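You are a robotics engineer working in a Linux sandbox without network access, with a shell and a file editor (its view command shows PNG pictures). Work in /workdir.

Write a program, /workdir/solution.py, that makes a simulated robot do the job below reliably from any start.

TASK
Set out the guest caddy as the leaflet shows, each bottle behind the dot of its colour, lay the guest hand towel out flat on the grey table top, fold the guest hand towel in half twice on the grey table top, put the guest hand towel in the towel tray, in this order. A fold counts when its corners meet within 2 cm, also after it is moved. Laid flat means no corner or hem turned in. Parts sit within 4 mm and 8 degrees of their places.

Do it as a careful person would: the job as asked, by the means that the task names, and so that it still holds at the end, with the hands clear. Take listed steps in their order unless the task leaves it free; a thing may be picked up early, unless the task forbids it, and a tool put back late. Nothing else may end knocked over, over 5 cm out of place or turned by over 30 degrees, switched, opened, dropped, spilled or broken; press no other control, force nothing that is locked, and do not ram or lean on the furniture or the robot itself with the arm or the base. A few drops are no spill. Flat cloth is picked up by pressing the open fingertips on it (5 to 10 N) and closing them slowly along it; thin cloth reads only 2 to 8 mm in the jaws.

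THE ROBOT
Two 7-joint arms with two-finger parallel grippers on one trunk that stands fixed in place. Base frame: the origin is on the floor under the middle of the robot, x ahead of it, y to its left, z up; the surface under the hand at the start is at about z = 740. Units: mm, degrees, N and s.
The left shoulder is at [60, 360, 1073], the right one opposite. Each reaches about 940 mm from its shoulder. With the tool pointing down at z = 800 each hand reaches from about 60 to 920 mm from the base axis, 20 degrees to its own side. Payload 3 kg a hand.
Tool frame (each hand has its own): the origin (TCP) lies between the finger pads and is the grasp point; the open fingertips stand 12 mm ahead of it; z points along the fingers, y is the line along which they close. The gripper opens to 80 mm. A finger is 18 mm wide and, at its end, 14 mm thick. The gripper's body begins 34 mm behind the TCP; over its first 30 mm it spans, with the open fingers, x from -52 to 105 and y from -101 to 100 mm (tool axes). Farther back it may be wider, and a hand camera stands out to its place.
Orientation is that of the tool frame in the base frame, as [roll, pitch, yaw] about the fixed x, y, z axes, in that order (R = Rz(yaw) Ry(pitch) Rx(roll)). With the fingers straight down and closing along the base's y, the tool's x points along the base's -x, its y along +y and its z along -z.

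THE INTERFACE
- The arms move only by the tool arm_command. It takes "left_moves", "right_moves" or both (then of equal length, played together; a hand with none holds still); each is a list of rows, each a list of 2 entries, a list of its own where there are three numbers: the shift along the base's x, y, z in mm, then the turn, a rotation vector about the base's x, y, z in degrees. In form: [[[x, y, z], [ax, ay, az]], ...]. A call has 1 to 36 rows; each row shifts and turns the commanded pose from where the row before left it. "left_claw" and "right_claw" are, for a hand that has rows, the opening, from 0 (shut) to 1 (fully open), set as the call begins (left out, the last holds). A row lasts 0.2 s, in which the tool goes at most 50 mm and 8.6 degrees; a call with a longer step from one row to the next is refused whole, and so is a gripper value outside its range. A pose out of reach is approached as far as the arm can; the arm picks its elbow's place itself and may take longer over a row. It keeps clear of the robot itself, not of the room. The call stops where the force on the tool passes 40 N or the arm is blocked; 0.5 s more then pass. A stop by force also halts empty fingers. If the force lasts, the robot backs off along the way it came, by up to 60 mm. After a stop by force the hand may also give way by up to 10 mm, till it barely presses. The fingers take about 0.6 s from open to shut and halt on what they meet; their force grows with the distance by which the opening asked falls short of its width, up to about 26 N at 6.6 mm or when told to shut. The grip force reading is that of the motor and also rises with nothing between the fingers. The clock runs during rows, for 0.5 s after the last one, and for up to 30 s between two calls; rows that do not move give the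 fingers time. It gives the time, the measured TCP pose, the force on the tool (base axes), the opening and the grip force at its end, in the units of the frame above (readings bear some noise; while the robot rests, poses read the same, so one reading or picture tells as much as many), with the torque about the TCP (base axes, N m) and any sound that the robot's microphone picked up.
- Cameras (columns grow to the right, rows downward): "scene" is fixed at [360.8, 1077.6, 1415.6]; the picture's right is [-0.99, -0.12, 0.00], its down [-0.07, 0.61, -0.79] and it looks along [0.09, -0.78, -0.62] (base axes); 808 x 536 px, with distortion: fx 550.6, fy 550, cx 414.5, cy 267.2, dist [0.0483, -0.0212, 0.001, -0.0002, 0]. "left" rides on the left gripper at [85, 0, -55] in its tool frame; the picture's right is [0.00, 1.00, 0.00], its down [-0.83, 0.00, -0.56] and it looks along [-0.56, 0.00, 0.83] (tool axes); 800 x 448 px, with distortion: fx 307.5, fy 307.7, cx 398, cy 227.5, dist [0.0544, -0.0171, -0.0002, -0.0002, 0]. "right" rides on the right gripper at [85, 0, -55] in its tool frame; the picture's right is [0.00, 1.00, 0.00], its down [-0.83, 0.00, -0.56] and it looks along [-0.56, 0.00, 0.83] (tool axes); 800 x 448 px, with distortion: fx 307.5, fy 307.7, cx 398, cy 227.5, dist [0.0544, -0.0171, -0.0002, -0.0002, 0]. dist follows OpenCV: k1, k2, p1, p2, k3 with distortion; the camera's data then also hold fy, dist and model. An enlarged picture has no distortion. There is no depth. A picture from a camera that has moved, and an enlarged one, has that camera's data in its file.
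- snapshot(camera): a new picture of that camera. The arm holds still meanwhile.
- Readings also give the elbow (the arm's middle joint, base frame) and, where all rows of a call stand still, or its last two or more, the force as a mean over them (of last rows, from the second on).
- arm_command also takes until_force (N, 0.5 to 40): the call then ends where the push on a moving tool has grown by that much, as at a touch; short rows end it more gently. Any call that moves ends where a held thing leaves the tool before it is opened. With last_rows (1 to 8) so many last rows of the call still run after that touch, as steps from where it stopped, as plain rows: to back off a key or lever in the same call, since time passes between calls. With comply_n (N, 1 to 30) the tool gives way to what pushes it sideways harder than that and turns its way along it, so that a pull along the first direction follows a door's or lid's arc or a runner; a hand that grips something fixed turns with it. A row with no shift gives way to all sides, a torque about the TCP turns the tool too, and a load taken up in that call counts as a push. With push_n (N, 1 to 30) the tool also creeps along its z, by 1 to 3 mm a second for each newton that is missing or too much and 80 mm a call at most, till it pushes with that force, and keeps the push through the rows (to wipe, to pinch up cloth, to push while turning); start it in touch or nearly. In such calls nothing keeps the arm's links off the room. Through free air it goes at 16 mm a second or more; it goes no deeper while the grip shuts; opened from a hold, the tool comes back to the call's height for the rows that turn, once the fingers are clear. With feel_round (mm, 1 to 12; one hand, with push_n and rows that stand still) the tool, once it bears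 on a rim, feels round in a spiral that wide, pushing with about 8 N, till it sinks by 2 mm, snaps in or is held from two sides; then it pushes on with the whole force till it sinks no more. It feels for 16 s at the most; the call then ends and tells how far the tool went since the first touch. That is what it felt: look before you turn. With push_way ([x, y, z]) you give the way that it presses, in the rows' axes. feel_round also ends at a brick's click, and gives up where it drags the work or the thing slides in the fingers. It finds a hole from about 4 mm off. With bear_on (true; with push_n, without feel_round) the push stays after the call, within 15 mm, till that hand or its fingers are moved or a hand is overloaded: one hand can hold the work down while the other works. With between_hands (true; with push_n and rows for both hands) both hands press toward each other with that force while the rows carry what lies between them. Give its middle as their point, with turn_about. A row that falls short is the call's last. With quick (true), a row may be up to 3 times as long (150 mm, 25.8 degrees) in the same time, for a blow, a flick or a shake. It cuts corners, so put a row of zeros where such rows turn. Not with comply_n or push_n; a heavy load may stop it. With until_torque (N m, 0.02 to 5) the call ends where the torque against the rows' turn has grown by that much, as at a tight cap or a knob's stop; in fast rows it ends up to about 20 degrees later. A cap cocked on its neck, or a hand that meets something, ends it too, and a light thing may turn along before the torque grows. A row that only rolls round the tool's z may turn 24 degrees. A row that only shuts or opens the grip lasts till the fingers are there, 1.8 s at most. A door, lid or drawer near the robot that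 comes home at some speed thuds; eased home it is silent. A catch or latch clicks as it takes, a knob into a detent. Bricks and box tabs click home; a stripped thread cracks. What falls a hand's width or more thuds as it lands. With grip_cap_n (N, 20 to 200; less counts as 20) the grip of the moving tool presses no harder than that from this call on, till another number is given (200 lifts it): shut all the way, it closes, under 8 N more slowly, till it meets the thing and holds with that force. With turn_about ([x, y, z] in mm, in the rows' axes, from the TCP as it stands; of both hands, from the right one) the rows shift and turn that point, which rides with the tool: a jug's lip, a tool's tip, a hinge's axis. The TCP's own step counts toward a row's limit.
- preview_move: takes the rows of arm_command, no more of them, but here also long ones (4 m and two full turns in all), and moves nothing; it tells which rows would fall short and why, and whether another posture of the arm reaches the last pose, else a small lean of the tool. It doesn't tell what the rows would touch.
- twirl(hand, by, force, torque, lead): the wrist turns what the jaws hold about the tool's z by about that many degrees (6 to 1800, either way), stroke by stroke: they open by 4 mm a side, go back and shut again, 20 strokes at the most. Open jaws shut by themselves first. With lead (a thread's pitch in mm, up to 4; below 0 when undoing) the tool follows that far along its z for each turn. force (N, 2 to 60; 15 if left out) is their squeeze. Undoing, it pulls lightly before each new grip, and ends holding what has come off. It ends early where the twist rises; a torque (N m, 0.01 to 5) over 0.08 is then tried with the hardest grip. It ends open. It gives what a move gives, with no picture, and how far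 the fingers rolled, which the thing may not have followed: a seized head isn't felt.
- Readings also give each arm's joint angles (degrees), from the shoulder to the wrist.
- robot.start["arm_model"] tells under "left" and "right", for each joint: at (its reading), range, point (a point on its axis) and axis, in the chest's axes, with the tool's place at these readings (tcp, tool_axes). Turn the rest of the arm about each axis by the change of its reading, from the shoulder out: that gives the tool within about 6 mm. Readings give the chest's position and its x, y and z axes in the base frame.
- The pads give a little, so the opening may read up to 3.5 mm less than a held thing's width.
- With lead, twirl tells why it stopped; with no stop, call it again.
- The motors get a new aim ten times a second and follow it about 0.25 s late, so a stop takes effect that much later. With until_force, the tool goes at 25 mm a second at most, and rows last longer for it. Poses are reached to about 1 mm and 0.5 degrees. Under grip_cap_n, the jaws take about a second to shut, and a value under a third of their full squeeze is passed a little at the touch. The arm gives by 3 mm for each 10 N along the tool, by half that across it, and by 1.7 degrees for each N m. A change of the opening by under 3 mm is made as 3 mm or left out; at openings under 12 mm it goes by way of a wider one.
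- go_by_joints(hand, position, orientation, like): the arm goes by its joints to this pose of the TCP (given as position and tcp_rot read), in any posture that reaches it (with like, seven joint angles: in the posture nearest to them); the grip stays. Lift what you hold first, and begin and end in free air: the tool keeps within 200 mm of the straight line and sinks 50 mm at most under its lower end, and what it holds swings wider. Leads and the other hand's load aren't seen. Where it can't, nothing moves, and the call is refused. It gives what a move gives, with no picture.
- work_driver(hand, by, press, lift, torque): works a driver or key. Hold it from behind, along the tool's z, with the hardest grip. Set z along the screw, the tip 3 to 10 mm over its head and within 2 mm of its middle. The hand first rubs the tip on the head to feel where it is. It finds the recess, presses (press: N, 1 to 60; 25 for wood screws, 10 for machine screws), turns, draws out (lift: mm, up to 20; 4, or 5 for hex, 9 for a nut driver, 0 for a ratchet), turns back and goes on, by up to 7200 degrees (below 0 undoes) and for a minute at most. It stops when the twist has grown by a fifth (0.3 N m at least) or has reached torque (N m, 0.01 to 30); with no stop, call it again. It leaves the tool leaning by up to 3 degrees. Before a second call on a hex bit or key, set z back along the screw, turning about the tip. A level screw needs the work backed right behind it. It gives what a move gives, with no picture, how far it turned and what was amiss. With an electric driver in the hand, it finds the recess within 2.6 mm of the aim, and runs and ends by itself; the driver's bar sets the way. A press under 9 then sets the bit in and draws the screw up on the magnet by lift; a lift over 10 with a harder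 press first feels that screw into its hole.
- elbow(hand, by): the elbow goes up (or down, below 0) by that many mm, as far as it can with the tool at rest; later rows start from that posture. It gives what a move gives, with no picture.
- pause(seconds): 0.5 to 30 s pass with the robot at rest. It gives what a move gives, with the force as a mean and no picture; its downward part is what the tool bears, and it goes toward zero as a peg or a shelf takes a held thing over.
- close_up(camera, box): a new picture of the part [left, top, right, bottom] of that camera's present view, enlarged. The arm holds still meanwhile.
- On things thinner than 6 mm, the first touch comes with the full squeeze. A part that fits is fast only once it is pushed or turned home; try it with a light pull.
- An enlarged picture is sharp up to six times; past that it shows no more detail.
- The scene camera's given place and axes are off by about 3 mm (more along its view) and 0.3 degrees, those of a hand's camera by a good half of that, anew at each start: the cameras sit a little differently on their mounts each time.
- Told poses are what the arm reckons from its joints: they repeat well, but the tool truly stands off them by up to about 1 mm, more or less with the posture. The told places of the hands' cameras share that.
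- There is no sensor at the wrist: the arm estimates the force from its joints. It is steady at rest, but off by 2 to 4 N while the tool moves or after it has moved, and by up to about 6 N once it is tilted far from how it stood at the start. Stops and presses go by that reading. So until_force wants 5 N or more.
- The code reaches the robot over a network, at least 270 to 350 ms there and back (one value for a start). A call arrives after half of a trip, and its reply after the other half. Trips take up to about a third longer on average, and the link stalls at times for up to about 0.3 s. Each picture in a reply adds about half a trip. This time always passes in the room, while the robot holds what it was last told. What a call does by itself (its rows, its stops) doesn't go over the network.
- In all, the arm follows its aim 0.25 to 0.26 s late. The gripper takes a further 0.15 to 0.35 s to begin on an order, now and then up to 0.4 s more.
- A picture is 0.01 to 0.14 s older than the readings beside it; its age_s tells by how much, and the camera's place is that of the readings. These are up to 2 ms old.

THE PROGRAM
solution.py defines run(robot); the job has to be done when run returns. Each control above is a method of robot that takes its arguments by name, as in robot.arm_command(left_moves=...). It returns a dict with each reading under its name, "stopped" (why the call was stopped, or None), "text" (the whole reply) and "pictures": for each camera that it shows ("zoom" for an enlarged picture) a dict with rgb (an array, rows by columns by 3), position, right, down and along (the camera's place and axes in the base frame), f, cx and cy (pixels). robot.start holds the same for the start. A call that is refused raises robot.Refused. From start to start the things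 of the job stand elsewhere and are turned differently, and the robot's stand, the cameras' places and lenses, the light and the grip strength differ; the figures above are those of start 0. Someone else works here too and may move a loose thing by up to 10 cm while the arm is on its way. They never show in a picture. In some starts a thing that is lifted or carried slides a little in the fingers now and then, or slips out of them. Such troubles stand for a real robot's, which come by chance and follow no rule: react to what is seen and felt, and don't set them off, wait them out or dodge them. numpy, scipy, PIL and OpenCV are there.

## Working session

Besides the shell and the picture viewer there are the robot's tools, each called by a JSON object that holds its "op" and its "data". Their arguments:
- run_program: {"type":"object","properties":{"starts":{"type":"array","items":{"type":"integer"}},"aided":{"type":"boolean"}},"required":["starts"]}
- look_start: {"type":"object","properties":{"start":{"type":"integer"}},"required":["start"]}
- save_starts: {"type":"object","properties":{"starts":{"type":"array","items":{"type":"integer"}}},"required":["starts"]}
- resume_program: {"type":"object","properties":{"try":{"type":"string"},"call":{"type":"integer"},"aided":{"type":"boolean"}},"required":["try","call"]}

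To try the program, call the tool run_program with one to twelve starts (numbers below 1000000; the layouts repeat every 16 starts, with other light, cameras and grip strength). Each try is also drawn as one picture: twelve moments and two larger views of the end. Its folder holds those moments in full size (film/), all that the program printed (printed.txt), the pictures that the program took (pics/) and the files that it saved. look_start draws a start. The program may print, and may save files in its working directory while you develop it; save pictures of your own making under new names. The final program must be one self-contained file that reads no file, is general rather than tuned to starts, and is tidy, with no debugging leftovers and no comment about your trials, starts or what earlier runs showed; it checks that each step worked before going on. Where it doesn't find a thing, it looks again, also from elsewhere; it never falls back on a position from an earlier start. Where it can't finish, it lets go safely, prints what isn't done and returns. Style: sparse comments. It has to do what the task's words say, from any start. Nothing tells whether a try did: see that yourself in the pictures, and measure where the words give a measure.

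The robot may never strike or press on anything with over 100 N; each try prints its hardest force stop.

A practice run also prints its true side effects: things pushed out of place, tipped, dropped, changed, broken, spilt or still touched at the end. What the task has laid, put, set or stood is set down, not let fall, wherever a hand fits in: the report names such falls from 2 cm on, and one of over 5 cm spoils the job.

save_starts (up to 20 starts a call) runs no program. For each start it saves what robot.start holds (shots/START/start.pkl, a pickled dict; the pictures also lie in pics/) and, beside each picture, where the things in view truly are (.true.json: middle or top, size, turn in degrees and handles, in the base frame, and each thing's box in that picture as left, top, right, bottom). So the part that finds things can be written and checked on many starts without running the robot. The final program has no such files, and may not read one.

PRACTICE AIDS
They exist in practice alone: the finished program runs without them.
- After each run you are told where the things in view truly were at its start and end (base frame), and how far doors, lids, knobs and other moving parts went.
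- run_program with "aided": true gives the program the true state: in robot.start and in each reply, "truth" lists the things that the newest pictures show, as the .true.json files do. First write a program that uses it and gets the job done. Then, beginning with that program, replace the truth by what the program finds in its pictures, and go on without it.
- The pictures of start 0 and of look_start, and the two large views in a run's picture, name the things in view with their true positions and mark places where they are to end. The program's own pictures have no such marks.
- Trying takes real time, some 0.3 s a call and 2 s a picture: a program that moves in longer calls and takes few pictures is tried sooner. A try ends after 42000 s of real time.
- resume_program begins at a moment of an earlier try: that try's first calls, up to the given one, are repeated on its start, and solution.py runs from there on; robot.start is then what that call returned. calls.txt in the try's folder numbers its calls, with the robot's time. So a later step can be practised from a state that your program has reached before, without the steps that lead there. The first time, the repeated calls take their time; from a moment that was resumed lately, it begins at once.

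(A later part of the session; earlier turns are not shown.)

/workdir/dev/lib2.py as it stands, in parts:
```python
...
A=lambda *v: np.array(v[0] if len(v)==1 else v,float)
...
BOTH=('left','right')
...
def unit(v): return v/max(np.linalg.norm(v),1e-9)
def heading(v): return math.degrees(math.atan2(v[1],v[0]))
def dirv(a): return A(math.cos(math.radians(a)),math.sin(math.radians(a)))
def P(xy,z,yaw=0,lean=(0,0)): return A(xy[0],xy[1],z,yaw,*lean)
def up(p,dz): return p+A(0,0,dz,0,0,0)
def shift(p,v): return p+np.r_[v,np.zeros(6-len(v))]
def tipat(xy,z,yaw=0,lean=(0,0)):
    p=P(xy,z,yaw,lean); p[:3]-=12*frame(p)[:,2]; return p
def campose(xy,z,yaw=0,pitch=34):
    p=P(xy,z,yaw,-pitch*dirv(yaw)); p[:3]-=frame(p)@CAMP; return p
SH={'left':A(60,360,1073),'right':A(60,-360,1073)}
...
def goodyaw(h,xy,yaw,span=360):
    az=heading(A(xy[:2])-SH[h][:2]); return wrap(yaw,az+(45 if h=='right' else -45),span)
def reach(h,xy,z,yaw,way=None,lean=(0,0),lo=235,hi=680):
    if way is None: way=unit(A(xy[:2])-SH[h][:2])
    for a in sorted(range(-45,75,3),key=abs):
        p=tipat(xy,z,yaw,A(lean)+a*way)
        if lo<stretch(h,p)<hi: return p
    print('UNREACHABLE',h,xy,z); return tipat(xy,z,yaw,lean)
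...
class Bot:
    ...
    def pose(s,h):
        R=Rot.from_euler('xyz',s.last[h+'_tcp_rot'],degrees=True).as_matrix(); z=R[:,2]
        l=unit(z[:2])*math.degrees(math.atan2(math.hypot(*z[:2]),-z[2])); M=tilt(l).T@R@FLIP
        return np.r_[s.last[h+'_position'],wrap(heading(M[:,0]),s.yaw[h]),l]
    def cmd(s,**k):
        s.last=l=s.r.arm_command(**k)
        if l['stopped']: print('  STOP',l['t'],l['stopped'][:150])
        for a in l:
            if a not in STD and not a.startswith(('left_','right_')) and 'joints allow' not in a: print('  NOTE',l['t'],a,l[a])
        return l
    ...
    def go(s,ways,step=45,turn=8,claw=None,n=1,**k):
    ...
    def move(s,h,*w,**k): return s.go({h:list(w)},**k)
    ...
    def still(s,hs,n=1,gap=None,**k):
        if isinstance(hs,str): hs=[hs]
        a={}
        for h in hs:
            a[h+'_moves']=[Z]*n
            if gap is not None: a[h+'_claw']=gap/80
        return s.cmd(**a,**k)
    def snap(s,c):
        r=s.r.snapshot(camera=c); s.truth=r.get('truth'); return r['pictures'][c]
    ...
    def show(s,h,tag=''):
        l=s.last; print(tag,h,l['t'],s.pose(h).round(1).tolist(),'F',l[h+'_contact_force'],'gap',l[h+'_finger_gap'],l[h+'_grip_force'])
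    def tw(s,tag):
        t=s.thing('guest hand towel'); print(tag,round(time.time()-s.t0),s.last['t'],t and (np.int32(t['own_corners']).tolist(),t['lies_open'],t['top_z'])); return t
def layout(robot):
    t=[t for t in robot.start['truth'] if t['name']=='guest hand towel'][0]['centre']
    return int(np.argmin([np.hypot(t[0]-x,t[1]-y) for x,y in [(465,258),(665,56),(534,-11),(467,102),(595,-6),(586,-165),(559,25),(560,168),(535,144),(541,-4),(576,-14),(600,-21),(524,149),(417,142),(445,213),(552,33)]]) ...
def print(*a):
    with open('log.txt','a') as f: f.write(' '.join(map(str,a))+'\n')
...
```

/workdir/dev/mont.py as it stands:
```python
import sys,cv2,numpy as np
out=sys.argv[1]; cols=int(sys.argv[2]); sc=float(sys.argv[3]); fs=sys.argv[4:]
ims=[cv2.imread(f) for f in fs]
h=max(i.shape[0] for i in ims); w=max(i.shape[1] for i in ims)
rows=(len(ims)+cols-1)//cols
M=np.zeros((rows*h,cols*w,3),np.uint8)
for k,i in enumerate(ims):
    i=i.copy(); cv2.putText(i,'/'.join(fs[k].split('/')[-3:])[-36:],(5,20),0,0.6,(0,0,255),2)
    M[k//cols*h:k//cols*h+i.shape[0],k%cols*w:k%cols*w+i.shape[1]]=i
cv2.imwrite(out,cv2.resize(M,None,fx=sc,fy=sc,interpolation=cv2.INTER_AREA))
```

```bash
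cd /workdir; for d in runs/010_*; do echo == $d; grep -E "travel|laid|half|ERR1|PINCH|STOP|NOTE|SHORT|UNRE|fold2|FOLD2|^dy" $d/log.txt | cut -c1-210; done
```

```text
== runs/010_start10
PINCH ['right'] 20 z [np.float64(758.2)] [array([441.,  58., 757., -28.,   0.,  -0.])] -> [3.0] [18.0]
PINCH ['left'] 18 z [np.float64(757.2)] [array([576., 109., 756., -65.,  -0.,  -0.])] -> [11.8] [17.0]
travel 440 x0 443.0
  STOP 34.7 stopped in row 17 (left hand): the held thing left the tool; the commanded pose is now the measured one
  NOTE 34.7 stopped in row 17 (left hand) the held thing left the tool; the commanded pose is now the measured one
  SHORT 34.7 24 {'left': (array([ 852.,  169., 1162.,  -55.,   30.,   -0.]), array([ 876.,  168., 1160.,  -55.,   36.,    0.]), [15.5, 33.9, -1.1, 66.7, -8.4, 50.7, -36.6]), 'right': (array([ 850.,  -88., 1161.
laid 379 49.2 ([[739, -62, 743], [778, -30, 743], [717, -147, 760], [438, -91, 751]], 0.38, 777.0)
== runs/010_start11
PINCH ['right'] 20 z [np.float64(758.1)] [array([460.,  33., 756., -21.,   0.,   0.])] -> [2.8] [22.0]
PINCH ['left'] 18 z [np.float64(756.3)] [array([481.,  85., 754., -54.,   0.,  -1.])] -> [4.9] [22.6]
travel 410 x0 393.0
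  SHORT 46.5 9 {'left': (array([404., 105., 858., -45.,   0.,   0.]), array([409.,  99., 861., -45.,   0.,  -0.]), [25.0, 4.6, 11.1, 151.2, -2.6, 24.4, -6.5]), 'right': (array([ 405., -157.,  859.,   45.,   -0.
laid 322 49.6 ([[793, -163, 743], [782, 134, 743], [389, 119, 744], [387, -168, 752]], 0.96, 756.0)
  STOP 58.4 stopped in row 1 (right hand): the force on the tool passed its limit at 40 N (the readings are from after the stop); the commanded pose is now the me
  NOTE 58.4 stops so far 1, the hardest at 40 N
  NOTE 58.4 stopped in row 1 (right hand) the force on the tool passed its limit at 40 N (the readings are from after the stop); the commanded pose is now the measured one
PINCH ['left', 'right'] 14 z [np.float64(755.8), np.float64(756.1)] [array([400., 110., 753., -44.,  -0.,   0.]), array([ 397., -159.,  752.,   45.,   -0.,   -0.])] -> [24.8, 24.8] [0.0, 0.2]
  NOTE 61.7 stops so far 1, the hardest at 40 N
  NOTE 63.5 stops so far 1, the hardest at 40 N
half 397 63.5 ([[645, -176, 743], [653, 118, 743], [509, 115, 955], [525, -171, 954]], 0.42, 960.0)
  NOTE 66.8 stops so far 1, the hardest at 40 N
  NOTE 67.9 stops so far 1, the hardest at 40 N
  NOTE 71.1 stops so far 1, the hardest at 40 N
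  NOTE 72.9 stops so far 1, the hardest at 40 N
  NOTE 77.0 stops so far 1, the hardest at 40 N
ERR1 left (-45, 40) 14 764 30 [-1.9 -3.1] right (90, -20) [-33.2  -8.1]
== runs/010_start22
PINCH ['right'] 20 z [np.float64(758.3)] [array([430., 108., 756., -33.,   0.,   0.])] -> [2.9] [22.3]
PINCH ['left'] 18 z [np.float64(756.2)] [array([457., 123., 755., -37.,   0.,  -1.])] -> [4.9] [17.9]
travel 440 x0 443.0
laid 333 52.4 ([[849, -125, 744], [843, 172, 743], [436, 159, 744], [440, -125, 755]], 0.98, 755.0)
PINCH ['left', 'right'] 20 z [np.float64(759.9), np.float64(759.2)] [array([451., 144., 756., -44.,   1.,  -0.]), array([ 454., -110.,  755.,   46.,    0.,    0.])] -> [0.0, 3.9] [9.8, 22.4]
== runs/010_start23
PINCH ['right'] 20 z [np.float64(759.9)] [array([419., 232., 757., -24.,   0.,   0.])] -> [2.9] [21.8]
PINCH ['left'] 18 z [np.float64(757.8)] [array([414., 233., 755., -40.,   0.,  -0.])] -> [4.6] [20.5]
travel 440 x0 393.0
laid 304 48.4 ([[721, -23, 743], [795, 256, 743], [387, 258, 747], [379, -21, 755]], 0.93, 763.0)
PINCH ['left', 'right'] 20 z [np.float64(755.7), np.float64(768.1)] [array([401., 243., 752., -46.,   0.,  -0.]), array([394.,  -7., 769.,  44.,   0.,   0.])] -> [4.4, 0.0] [20.1, 13.6]
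== runs/010_start25
PINCH ['right'] 20 z [np.float64(758.9)] [array([389.,  36., 756., -14.,  -0.,  -0.])] -> [2.7] [22.5]
PINCH ['left'] 18 z [np.float64(759.3)] [array([537., 100., 756., -67.,  -0.,  -1.])] -> [0.0] [33.6]
PINCH ['left'] 18 z [np.float64(760.4)] [array([548.,  93., 756., -69.,   0.,   0.])] -> [0.0] [29.8]
PINCH ['left'] 18 z [np.float64(758.3)] [array([552.,  88., 757., -71.,   0.,  -0.])] -> [3.8] [23.4]
travel 440 x0 393.0
laid 477 72.9 ([[793, -122, 746], [800, 171, 743], [389, 167, 743], [377, -106, 753]], 1.0, 757.0)
PINCH ['left', 'right'] 20 z [np.float64(757.3), np.float64(756.6)] [array([405., 152., 755., -46.,   0.,   0.]), array([393., -90., 754.,  42.,   0.,   0.])] -> [5.9, 4.4] [22.5, 23.4]
half 573 91.5 ([[641, -105, 746], [631, 189, 743], [517, 167, 950], [497, -115, 955]], 0.42, 969.0)
  SHORT 105.2 16 {'left': (array([ 618.,  179.,  864., -133.,   -1.,    0.]), array([ 617.,  168.,  866., -133.,   -0.,    0.]), [11.1, 24.0, 7.0, 119.1, -4.9, 37.7, -111.6]), 'right': (array([628., -98., 864.,
ERR1 left (90, 0) 20 754 30 [ 2.8 -6.1] right (0, 0) [ 35.6 -15.8]
== runs/010_start27
PINCH ['right'] 20 z [np.float64(757.7)] [array([461.,  34., 757., -21.,  -0.,   0.])] -> [5.0] [18.0]
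PINCH ['left'] 18 z [np.float64(756.3)] [array([484.,  81., 755., -55.,   0.,  -0.])] -> [5.0] [20.6]
travel 440 x0 393.0
  SHORT 47.8 10 {'left': (array([405., 107., 859., -45.,  -0.,   0.]), array([410.,  99., 862., -46.,   0.,  -1.]), [28.5, 4.3, 7.4, 151.2, -1.1, 24.8, -8.2]), 'right': (array([ 405., -157.,  859.,   45.,    0.
laid 335 51.1 ([[786, -189, 743], [798, 108, 743], [396, 121, 743], [378, -164, 750]], 0.97, 755.0)
  STOP 59.9 stopped in row 1 (right hand): the force on the tool passed its limit at 42 N (the readings are from after the stop); the commanded pose is now the me
  NOTE 59.9 stops so far 1, the hardest at 42 N
  NOTE 59.9 stopped in row 1 (right hand) the force on the tool passed its limit at 42 N (the readings are from after the stop); the commanded pose is now the measured one
PINCH ['left', 'right'] 20 z [np.float64(755.7), np.float64(755.3)] [array([410., 106., 752., -48.,  -0.,   0.]), array([ 393., -151.,  753.,   42.,   -0.,    0.])] -> [4.3, 4.3] [23.5, 10.0]
  NOTE 63.1 stops so far 1, the hardest at 42 N
  NOTE 64.8 stops so far 1, the hardest at 42 N
half 426 64.8 ([[638, -161, 743], [637, 134, 743], [520, 121, 970], [513, -166, 951]], 0.4, 975.0)
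  NOTE 68.3 stops so far 1, the hardest at 42 N
  NOTE 69.5 stops so far 1, the hardest at 42 N
  NOTE 71.8 stops so far 1, the hardest at 42 N
  NOTE 73.5 stops so far 1, the hardest at 42 N
  NOTE 77.7 stops so far 1, the hardest at 42 N
ERR1 left (45, 0) 20 764 80 [10.  4.] right (90, 0) [-54.9 -15.2]
== runs/010_start38
PINCH ['right'] 20 z [np.float64(758.5)] [array([430., 109., 756., -33.,   0.,   0.])] -> [3.1] [19.5]
PINCH ['left'] 18 z [np.float64(756.8)] [array([493., 121., 755., -45.,   0.,  -0.])] -> [6.8] [24.1]
travel 440 x0 443.0
  SHORT 51.9 10 {'left': (array([456., 147., 859., -45.,  -0.,   0.]), array([459., 140., 862., -46.,   1.,  -0.]), [24.6, 7.3, 3.6, 146.9, -1.4, 26.2, -15.6]), 'right': (array([ 456., -116.,  859.,   45.,   -0
laid 363 55.7 ([[848, -113, 743], [832, 184, 743], [431, 159, 743], [443, -124, 755]], 0.97, 755.0)
PINCH ['left', 'right'] 20 z [np.float64(758.6), np.float64(759.6)] [array([446., 145., 752., -42.,   0.,   0.]), array([ 457., -108.,  756.,   47.,   -0.,    0.])] -> [4.7, 2.9] [23.1, 22.1]
half 461 74.6 ([[687, -109, 743], [656, 183, 743], [566, 172, 955], [580, -127, 956]], 0.39, 971.0)
  SHORT 85.7 13 {'left': (array([ 643.,  171.,  865., -129.,   -0.,    0.]), array([ 645.,  163.,  868., -129.,    0.,   -1.]), [12.0, 27.5, 6.1, 113.2, -4.5, 39.8, -108.2]), 'right': (array([ 674., -100.,  864
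ERR1 left (90, 0) 20 754 80 [-84.5 -19.2] right (90, 0) [-23.8  15.6]
== runs/010_start41
PINCH ['right'] 20 z [np.float64(760.9)] [array([388.,  35., 756., -14.,   0.,   0.])] -> [4.0] [5.2]
PINCH ['left'] 18 z [np.float64(758.1)] [array([545.,  99., 757., -69.,   0.,  -0.])] -> [3.1] [22.4]
travel 440 x0 393.0
laid 321 50.2 ([[752, -113, 743], [782, 173, 743], [381, 156, 743], [385, -125, 746]], 0.94, 760.0)
PINCH ['left', 'right'] 14 z [np.float64(757.2), np.float64(758.3)] [array([392., 146., 752., -43.,  -0.,   0.]), array([ 396., -115.,  756.,   46.,   -0.,    0.])] -> [6.5, 0.0] [11.7, 16.7]
== runs/010_start54
PINCH ['right'] 20 z [np.float64(761.4)] [array([430., 107., 757., -32.,  -0.,   0.])] -> [3.0] [16.9]
PINCH ['left'] 18 z [np.float64(756.3)] [array([505., 121., 756., -48.,   0.,  -0.])] -> [8.2] [16.6]
travel 410 x0 443.0
laid 341 49.9 ([[848, -123, 743], [841, 175, 743], [436, 167, 745], [436, -114, 751]], 0.97, 751.0)
PINCH ['left', 'right'] 20 z [np.float64(757.6), np.float64(758.2)] [array([450., 153., 752., -44.,  -0.,  -0.]), array([450., -99., 755.,  45.,   0.,   0.])] -> [3.3, 4.0] [16.7, 17.8]
half 438 67.5 ([[688, -108, 743], [659, 188, 743], [570, 161, 954], [570, -119, 964]], 0.38, 975.0)
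ERR1 left (130, 0) 20 764 80 [ 81.6 -39.1] right (90, 0) [12.2  9.2]
== runs/010_start6
PINCH ['right'] 20 z [np.float64(757.8)] [array([430., 107., 757., -33.,   0.,   0.])] -> [3.0] [22.2]
PINCH ['left'] 18 z [np.float64(759.3)] [array([484., 126., 759., -43.,   0.,  -0.])] -> [3.7] [21.9]
travel 440 x0 443.0
  STOP 39.4 stopped in row 25 (left hand): the held thing left the tool; the commanded pose is now the measured one
  NOTE 39.4 stopped in row 25 (left hand) the held thing left the tool; the commanded pose is now the measured one
laid 305 46.1 ([[838, -157, 743], [818, 105, 743], [443, 150, 743], [437, -129, 754]], 0.97, 755.0)
PINCH ['left', 'right'] 14 z [np.float64(755.8), np.float64(755.8)] [array([452., 138., 752., -49.,  -0.,  -0.]), array([ 448., -119.,  752.,   42.,    0.,    0.])] -> [3.5, 4.6] [21.9, 6.6]
half 426 64.6 ([[689, -178, 743], [708, 99, 743], [580, 136, 952], [561, -141, 969]], 0.45, 969.0)
  SHORT 74.3 9 {'left': (array([699., 100., 876., -48.,   0.,   0.]), array([697.,  92., 875., -49.,   0.,   0.]), [19.6, 37.6, 3.0, 93.6, -2.7, 48.7, -24.7]), 'right': (array([ 680., -178.,  874.,  171.,    0.
ERR1 left (0, 0) 14 764 80 [ 64.  -26.7] right (130, 0) [20.4 -9.4]
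== runs/010_start7
PINCH ['right'] 20 z [np.float64(758.3)] [array([418., 234., 756., -24.,   0.,   0.])] -> [2.8] [21.7]
PINCH ['left'] 18 z [np.float64(756.3)] [array([417., 233., 755., -39.,   0.,   0.])] -> [5.0] [21.6]
travel 410 x0 393.0
  SHORT 46.4 9 {'left': (array([404., 246., 859., -45.,   0.,  -0.]), array([410., 241., 860., -46.,   0.,  -0.]), [13.0, -4.5, 5.6, 163.2, 1.1, 21.1, -27.6]), 'right': (array([407., -16., 858.,  45.,  -0.,  -0
laid 320 49.7 ([[733, -13, 743], [797, 273, 743], [391, 259, 750], [386, -17, 750]], 0.93, 761.0)
  STOP 59.5 stopped in row 1 (left hand): the force on the tool passed its limit at 43 N (the readings are from after the stop); the commanded pose is now the mea
  NOTE 59.5 stops so far 1, the hardest at 43 N
  NOTE 59.5 stopped in row 1 (left hand) the force on the tool passed its limit at 43 N (the readings are from after the stop); the commanded pose is now the measured one
PINCH ['left', 'right'] 14 z [np.float64(755.5), np.float64(767.1)] [array([401., 250., 753., -44.,  -0.,   0.]), array([397.,  -6., 768.,  45.,  -0.,  -0.])] -> [5.3, 0.0] [6.2, 13.3]
== runs/010_start9
PINCH ['right'] 20 z [np.float64(759.1)] [array([387.,  34., 756., -14.,   0.,   0.])] -> [3.1] [22.8]
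PINCH ['left'] 18 z [np.float64(756.8)] [array([523., 107., 758., -64.,  -0.,  -1.])] -> [4.7] [20.9]
travel 410 x0 393.0
  SHORT 44.0 13 {'left': (array([406., 153., 858., -45.,   0.,   1.]), array([412., 142., 864., -45.,   1.,  -0.]), [25.7, 1.2, 5.2, 155.9, -2.3, 22.9, -11.8]), 'right': (array([ 406., -114.,  859.,   45.,    0
laid 307 47.0 ([[796, -118, 743], [782, 178, 743], [401, 173, 743], [388, -110, 750]], 0.95, 765.0)
  STOP 55.6 stopped in row 1 (left hand): the force on the tool passed its limit at 40 N (the readings are from after the stop); the commanded pose is now the mea
  NOTE 55.6 stops so far 1, the hardest at 40 N
  NOTE 55.6 stopped in row 1 (left hand) the force on the tool passed its limit at 40 N (the readings are from after the stop); the commanded pose is now the measured one
PINCH ['left', 'right'] 20 z [np.float64(755.3), np.float64(756.2)] [array([416., 159., 752., -46.,  -0.,   0.]), array([404., -97., 752.,  43.,  -0.,   0.])] -> [8.6, 16.4] [0.8, 0.0]
  NOTE 58.8 stops so far 1, the hardest at 40 N
  NOTE 60.5 stops so far 1, the hardest at 40 N
half 399 60.5 ([[631, -102, 743], [610, 192, 743], [521, 179, 968], [522, -103, 959]], 0.35, 980.0)
  NOTE 63.8 stops so far 1, the hardest at 40 N
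  NOTE 64.8 stops so far 1, the hardest at 40 N
  NOTE 66.8 stops so far 1, the hardest at 40 N
  NOTE 68.6 stops so far 1, the hardest at 40 N
  NOTE 72.9 stops so far 1, the hardest at 40 N
ERR1 left (45, 0) 20 764 30 [-25.7  -9.2] right (-45, 40) [-30.5   5.8]
```

```bash
cd /workdir; fs=""; for s in 11 25 27 38 54 6 9; do a=($(ls runs/010_start$s/pics/*_left.png)); n=${#a[@]}; if [ $s = 25 ]; then fs="$fs ${a[$((n-2))]} ${a[$((n-1))]}"; else fs="$fs ${a[$((n-2))]} ${a[$((n-1))]}"; fi; done; python dev/mont.py dev/a.png 4 0.6 $fs; tail -n 12 runs/010_start9/calls.txt | cut -c1-200
```

```text
21 52.0 s arm_command
22 53.3 s arm_command
23 55.6 s arm_command
24 58.8 s arm_command
25 60.5 s arm_command
26 60.8 s snapshot
27 63.8 s arm_command
28 64.8 s arm_command
29 66.8 s arm_command
30 68.6 s arm_command
31 72.9 s arm_command
32 73.2 s snapshot
```

View /workdir/dev/a.png

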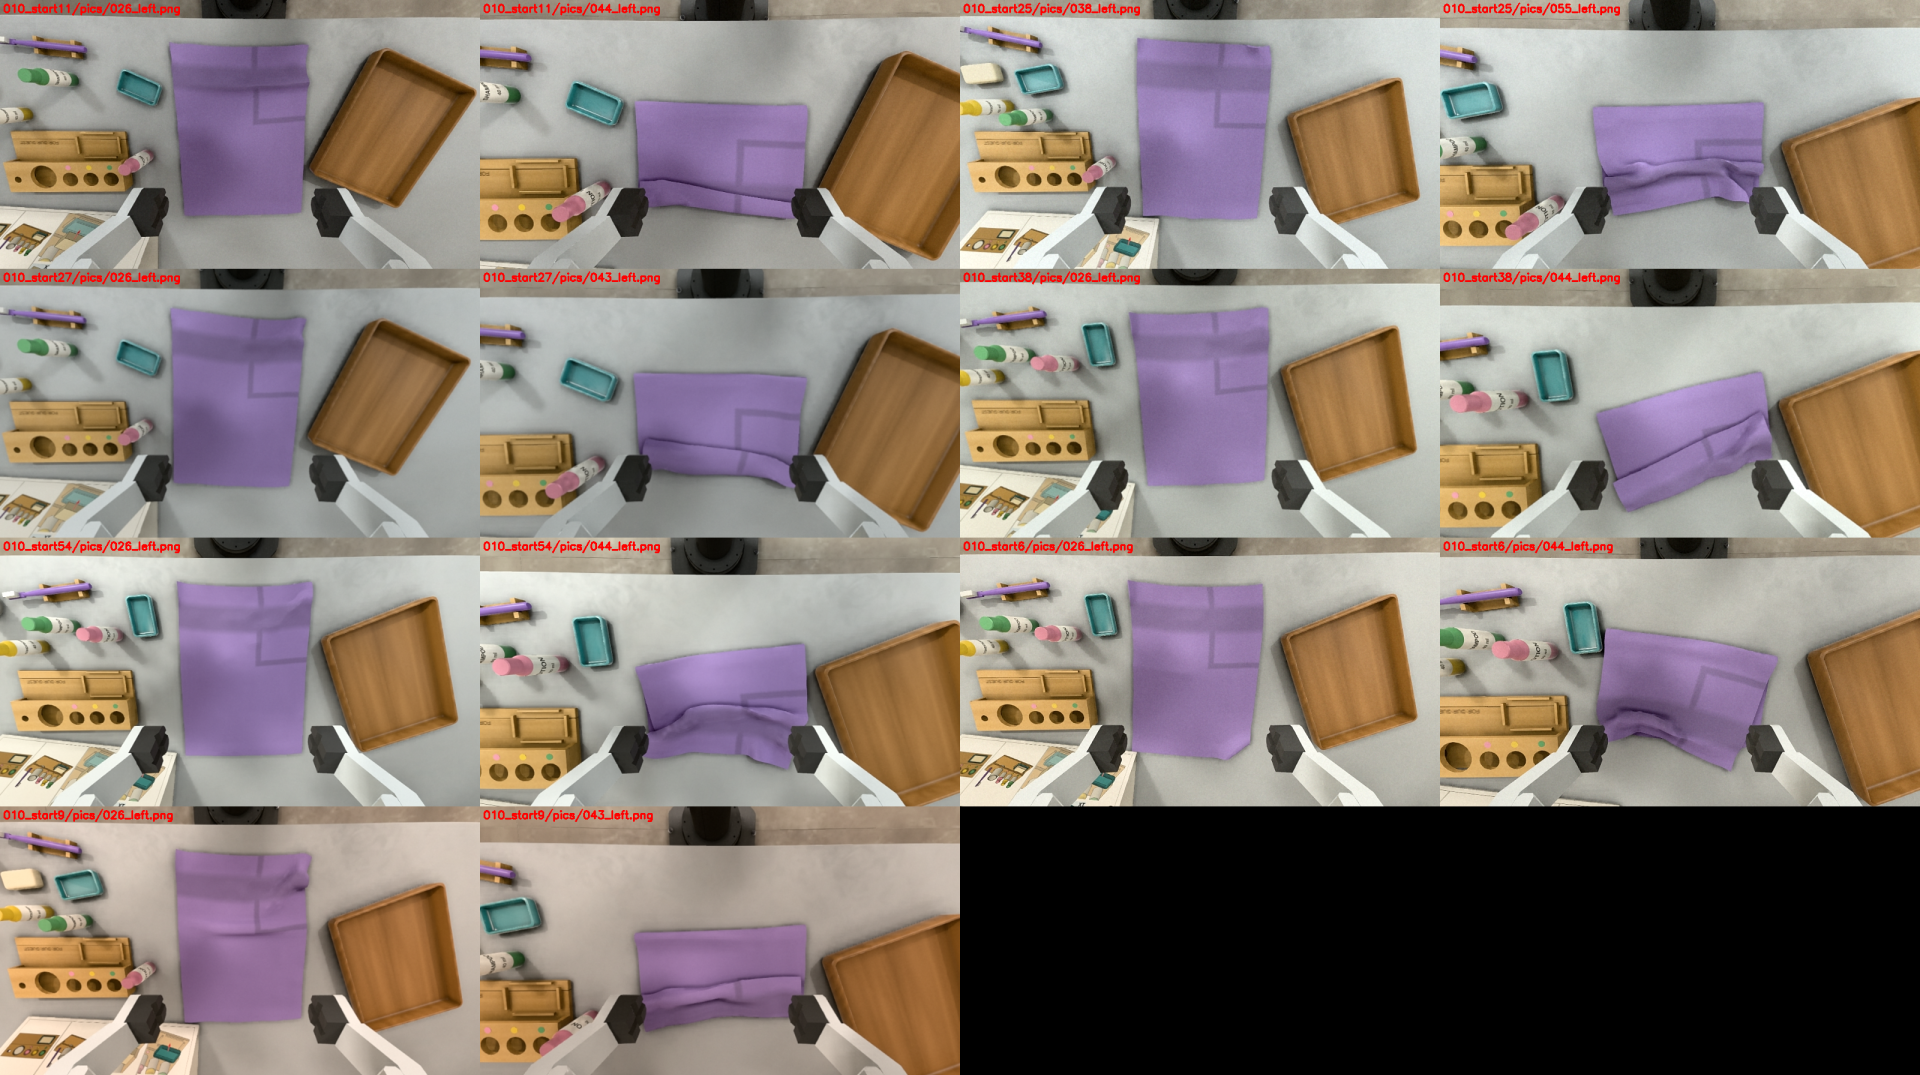

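```bash
cd /workdir; ls runs/007_start9/pics/*.png runs/007_start22/pics/*.png | tr '\n' ' '; grep -n "lifted\|released\|PINCH" runs/007_start22/log.txt | cut -c1-200 | head; ls runs/010_start25/pics/*.png runs/010_start25/film | tr '\n' ' '
```

```text
runs/007_start22/pics/000_left.png runs/007_start22/pics/000_right.png runs/007_start22/pics/000_scene.png runs/007_start22/pics/010_left.png runs/007_start22/pics/020_left.png runs/007_start22/pics/027_left.png runs/007_start22/pics/034_left.png runs/007_start22/pics/040_left.png runs/007_start22/pics/045_left.png runs/007_start22/pics/052_left.png runs/007_start22/pics/057_left.png runs/007_start22/pics/067_right.png runs/007_start22/pics/071_right.png runs/007_start22/pics/078_right.png runs/007_start22/pics/082_right.png runs/007_start9/pics/000_left.png runs/007_start9/pics/000_right.png runs/007_start9/pics/000_scene.png runs/007_start9/pics/010_left.png runs/007_start9/pics/019_left.png runs/007_start9/pics/027_left.png runs/007_start9/pics/034_left.png runs/007_start9/pics/041_left.png runs/007_start9/pics/046_left.png runs/007_start9/pics/053_left.png runs/007_start9/pics/058_left.png runs/007_start9/pics/069_right.png runs/007_start9/pics/073_right.png runs/007_start9/pics/080_right.png runs/007_start9/pics/086_right.png runs/007_start9/pics/090_right.png 2:PINCH right {'gap': 40, 'inset': 20, 'force': 6, 'mode': 'plain', 'across': 0} z 759.8 756.6 -> 3.4 10.5 [0.3, -0.1, 6.3]
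4:PINCH left {'gap': 80, 'inset': 18, 'force': 6, 'mode': 'step', 'across': 0} z 757.9 758.6 -> 6.5 23.0 [1.2, -3.3, 6.6]
11:PINCH left {'gap': 45, 'inset': 36, 'force': 6, 'mode': 'cap', 'across': 0} z 758.4 757.6 -> 0.0 2.6 [3.3, 0.0, 5.9]
12:lifted 408 66.8 ([[681, -100, 743], [676, 190, 743], [413, 171, 743], [418, -111, 751]], 0.74, 775.0)
14:PINCH left {'gap': 45, 'inset': 18, 'force': 6, 'mode': 'cap', 'across': 0} z 758.9 758.6 -> 4.7 22.8 [0.5, 0.8, 6.9]
15:lifted 474 75.7 ([[691, -88, 743], [662, 203, 749], [412, 172, 743], [418, -111, 751]], 0.71, 803.0)
17:released 536 85.4 ([[691, -88, 743], [672, 197, 743], [412, 172, 743], [418, -111, 751]], 0.74, 774.0)
18:PINCH left {'gap': 60, 'inset': 36, 'force': 6, 'mode': 'cap', 'across': 0} z 757.0 755.5 -> 5.2 21.4 [1.5, 0.7, 6.2]
19:lifted 604 96.9 ([[691, -88, 743], [672, 198, 743], [412, 162, 803], [398, -93, 751]], 0.73, 806.0)
21:released 631 101.8 ([[691, -88, 743], [672, 198, 743], [409, 174, 764], [398, -93, 751]], 0.74, 772.0)
runs/010_start25/pics/000_left.png runs/010_start25/pics/000_right.png runs/010_start25/pics/000_scene.png runs/010_start25/pics/010_left.png runs/010_start25/pics/016_left.png runs/010_start25/pics/022_left.png runs/010_start25/pics/031_scene.png runs/010_start25/pics/038_left.png runs/010_start25/pics/047_scene.png runs/010_start25/pics/055_left.png  runs/010_start25/film: 00_0s.png 01_6s.png 02_19s.png 03_29s.png 04_51s.png 05_57s.png 06_65s.png 07_73s.png 08_87s.png 09_92s.png 10_111s.png 11_111s.png 
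```

```bash
cd /workdir; python dev/mont.py dev/a.png 3 0.8 runs/007_start22/pics/040_left.png runs/007_start22/pics/052_left.png runs/007_start22/pics/067_right.png runs/007_start9/pics/041_left.png runs/007_start9/pics/053_left.png runs/010_start25/pics/047_scene.png runs/010_start54/pics/*_scene.png
```

```text
(no output)
```

View /workdir/dev/a.png

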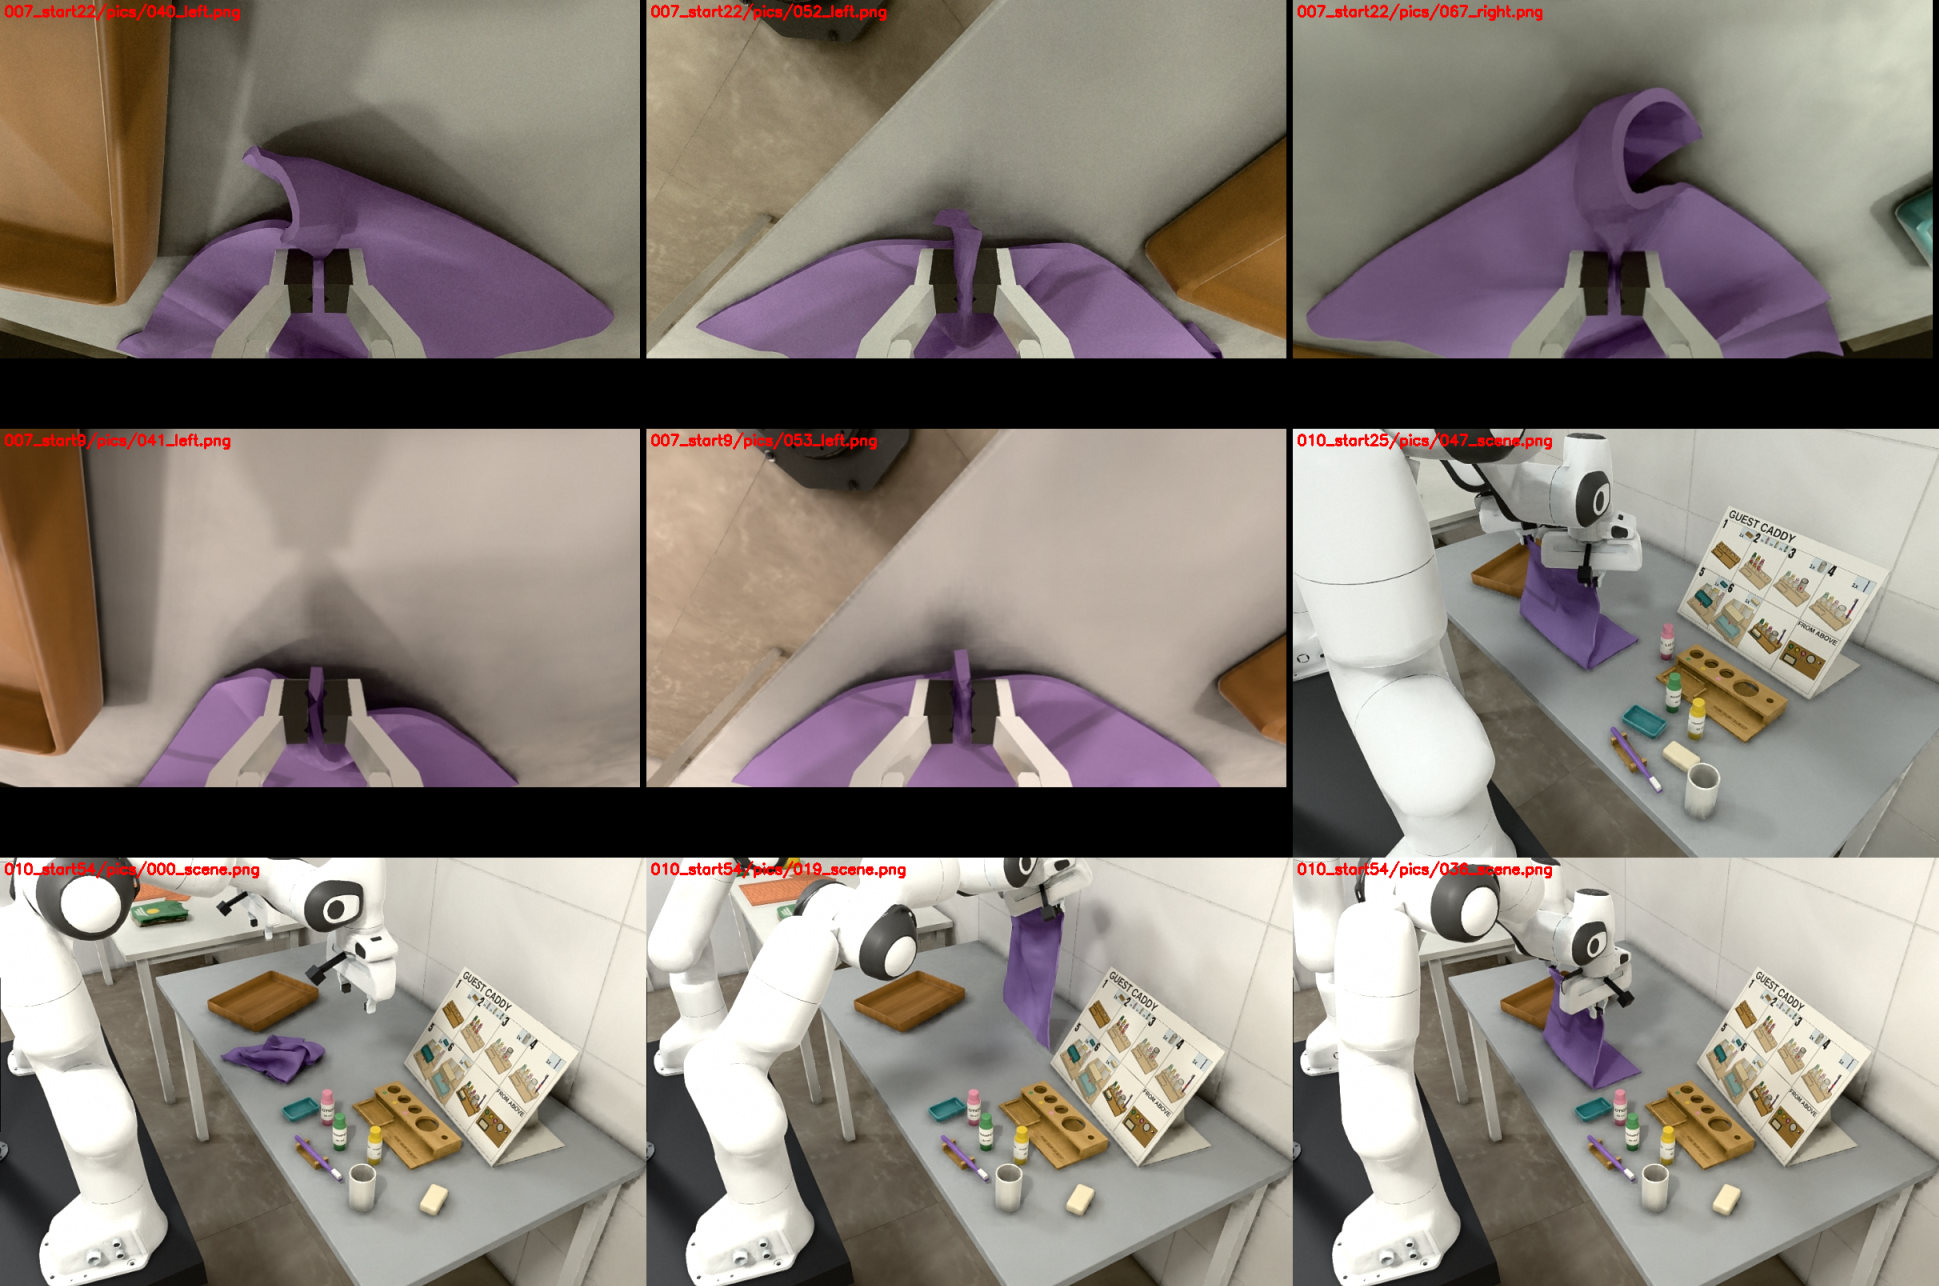

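```bash
cd /workdir; sed -i "s/and 'joints allow' not in a: print/and 'joints allow' not in a and 'stop' not in a: print/" dev/lib2.py; cat > dev/tw.py <<'EOF'
SG={'left':1,'right':-1}
def path(*ps): return {h:[p[h] for p in ps] for h in ps[0]}
def press(b,ps,gaps,force=10,rows=6):
    hs=list(ps)
    b.cmd(**{h+'_moves':[Z] for h in hs},**{h+'_claw':gaps[h]/80 for h in hs}) if len(set(gaps.values()))>1 else None
    b.go({h:[up(p,45),up(p,10),p] for h,p in ps.items()},claw=None if len(set(gaps.values()))>1 else gaps[hs[0]])
    b.still(hs,4,push_n=force); z=[(float(b.pose(h)[2].round(1)),b.last[h+'_contact_force']) for h in hs]
    b.still(hs,rows,gap=0,push_n=force,grip_cap_n=20)
    g=[b.last[h+'_finger_gap'] for h in hs]
    print('  PRESS',b.last['t'],z,[(float(b.pose(h)[2].round(1)),b.last[h+'_contact_force']) for h in hs],'->',g,[b.last[h+'_grip_force'] for h in hs])
    return min(g)>1
def pinch(b,pts,gap=80,inset=18,force=10,z0=747):
    ps={h:reach(h,A(c[:2])+dirv(bis)*inset,z0,goodyaw(h,c,bis),dirv(bis)) for h,(c,bis) in pts.items()}
    return press(b,ps,{h:gap for h in ps},force),ps
def bisect(C,i): return heading(unit(C[i-1]-C[i])+unit(C[(i+1)%4]-C[i]))
class Tow:
    def __init__(s,robot):
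        s.L=layout(robot); random.seed(); s.b=Bot(robot); s.tab=[t for t in robot.start['truth'] if t['name']=='grey table top'][0]['top']
        s.yc={9:20,6:15,11:-25,1:60,0:250,7:125,10:40,15:60,14:190,12:170}[s.L]; s.x0=max(s.tab[0]-340+55,370)
        s.look=campose((s.x0+100,s.yc),1170,0,22)
    def view(s,tag):
        b=s.b; b.go({'left':[up(b.pose('left'),50),s.look],'right':[up(b.pose('right'),50),P((450,s.yc-330),1000,45)]},claw=80); b.snap('left'); return b.tw(tag)
    def lay(s):
        b,x0,yc=s.b,s.x0,s.yc
        t=b.tw('start'); m=A(t['centre'][:2]); C=A(t['own_corners'])[:,:2]
        b.go({'left':P((420,560),1050),'right':P((500,yc-100),950)})
        ok,p=pinch(b,{'right':(C[3],heading(m-C[3]))},40,20,6,751); p=p['right']
        q=P((x0+50,yc-135),760,45)
        b.move('right',up(p,60),(p+q)/2+A(40,0,110,0,0,0),up(q,50)+A(25,25,0,0,0,0),q,step=30)
        b.move('left',P((x0+120,yc+170),950,-45))
        for k in range(3):
            b.snap('left'); t=b.tw('dragged'); C=A(t['own_corners'])[:,:2]; hem=heading(C[2]-C[3])
            ok,p=pinch(b,{'left':(C[2],hem-135)})
            if ok: break
            b.move('left',up(p['left'],100),claw=80)
        else: return
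        def pair(x,z,w,yaw): return {h:reach(h,(x,yc+SG[h]*w),z,-SG[h]*yaw,A(1,0)) for h in BOTH}
        b.go({h:up(b.pose(h),60) for h in SH})
        xs=x0+420; w=126
        b.go(path(pair(x0+200,1020,115,55),pair(xs-60,1150,w,55),pair(xs,1150,w,55)),step=35); b.still(BOTH,4)
        b.go(path(pair(xs-10,1120,w,55),pair(xs-70,1085,w,55),pair(x0+180,920,w,50),pair(x0+45,785,w,45),pair(x0+12,748,w,45)),step=25)
        b.still(BOTH,3,gap=50)
        b.go({h:up(b.pose(h),100) for h in SH},step=25)
        return s.view('laid')
EOF
cat > dev/e7.py <<'EOF'
def run(robot):
    T=Tow(robot); b=T.b; t=T.lay()
    if not t or t['lies_open']<.88: return
    mode=random.choice('CCB')
    for rnd in range(3):
        C=A(t['own_corners'])[:,:2]; u=unit(C[0]+C[1]-C[2]-C[3]); v=A(-u[1],u[0]); ya=heading(u)
        force=random.choice([6,10]); ps={}; gaps={}; V={}
        for h,i in (('left',2),('right',3)):
            d=random.choice([20,28,38] if mode=='C' else [28,40]); roll=random.choice([0,8]); g=d+16; V[h]=(mode,d,roll,force); gaps[h]=g
            if mode=='C': n=u; e=C[i]-v*SG[h]*14; yaw=ya-90*SG[h]
            else: n=unit(u-v*SG[h]); e=C[i]; yaw=ya-135*SG[h]
            ps[h]=tipat(e+n*(d-g/2),748,yaw,n*roll)
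        print('TEST',V)
        if rnd==0: b.go({h:up(p,100) for h,p in ps.items()})
        ok=press(b,ps,gaps,force)
        b.go({h:[up(p,25),shift(p,np.r_[u*30,70])] for h,p in ps.items()},step=25)
        b.snap('left'); b.snap('right'); t=b.tw('lifted'); ok=min(b.last[h+'_finger_gap'] for h in BOTH)>1
        print('  GAPS',[b.last[h+'_finger_gap'] for h in BOTH])
        if ok and (rnd>0): break
        b.go({h:[shift(p,np.r_[u*10,25]),up(p,2)] for h,p in ps.items()},step=25); b.still(BOTH,3,gap=50)
        b.go({h:up(p,130) for h,p in ps.items()},step=35); b.snap('left'); t=b.tw('back')
    else: return
    C=A(t['own_corners'])[:,:2]; far=(C[0]+C[1])/2; u=unit(A((C[1]-C[0])[1],-(C[1]-C[0])[0])); v=A(-u[1],u[0]); ya=heading(u)
    w=np.linalg.norm((ps['left']-ps['right'])[:2])/2-2
    def at(s,z,f): return {h:reach(h,far+u*s+v*w*SG[h],z,ya-SG[h]*(90 if mode=='C' else 135-90*f),u) for h in BOTH}
    zr=random.choice([752,760]); og=random.choice([30,60])
    b.go(path(at(-290,865,.2),at(-215,905,.5),at(-150,880,.7),at(-60,800,1),at(-15,zr,1)),step=25); b.go(at(-15,zr,1))
    b.snap('left'); b.tw('down'); b.show('left'); b.show('right')
    b.still(BOTH,3,gap=og)
    b.go({h:up(b.pose(h),100) for h in SH},step=25)
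    T.look=campose(far-u*170,1080,0,25)
    t=T.view('fold1'); C=A(t['own_corners'])[:,:2]
    print('ERR1',V,zr,og,'left',A((C[2]-C[1])@u,(C[2]-C[1])@v),'right',A((C[3]-C[0])@u,-(C[3]-C[0])@v))
EOF
cat dev/lib2.py dev/tw.py dev/e7.py > solution.py; python -c "import solution"
```

```text
(no output)
```

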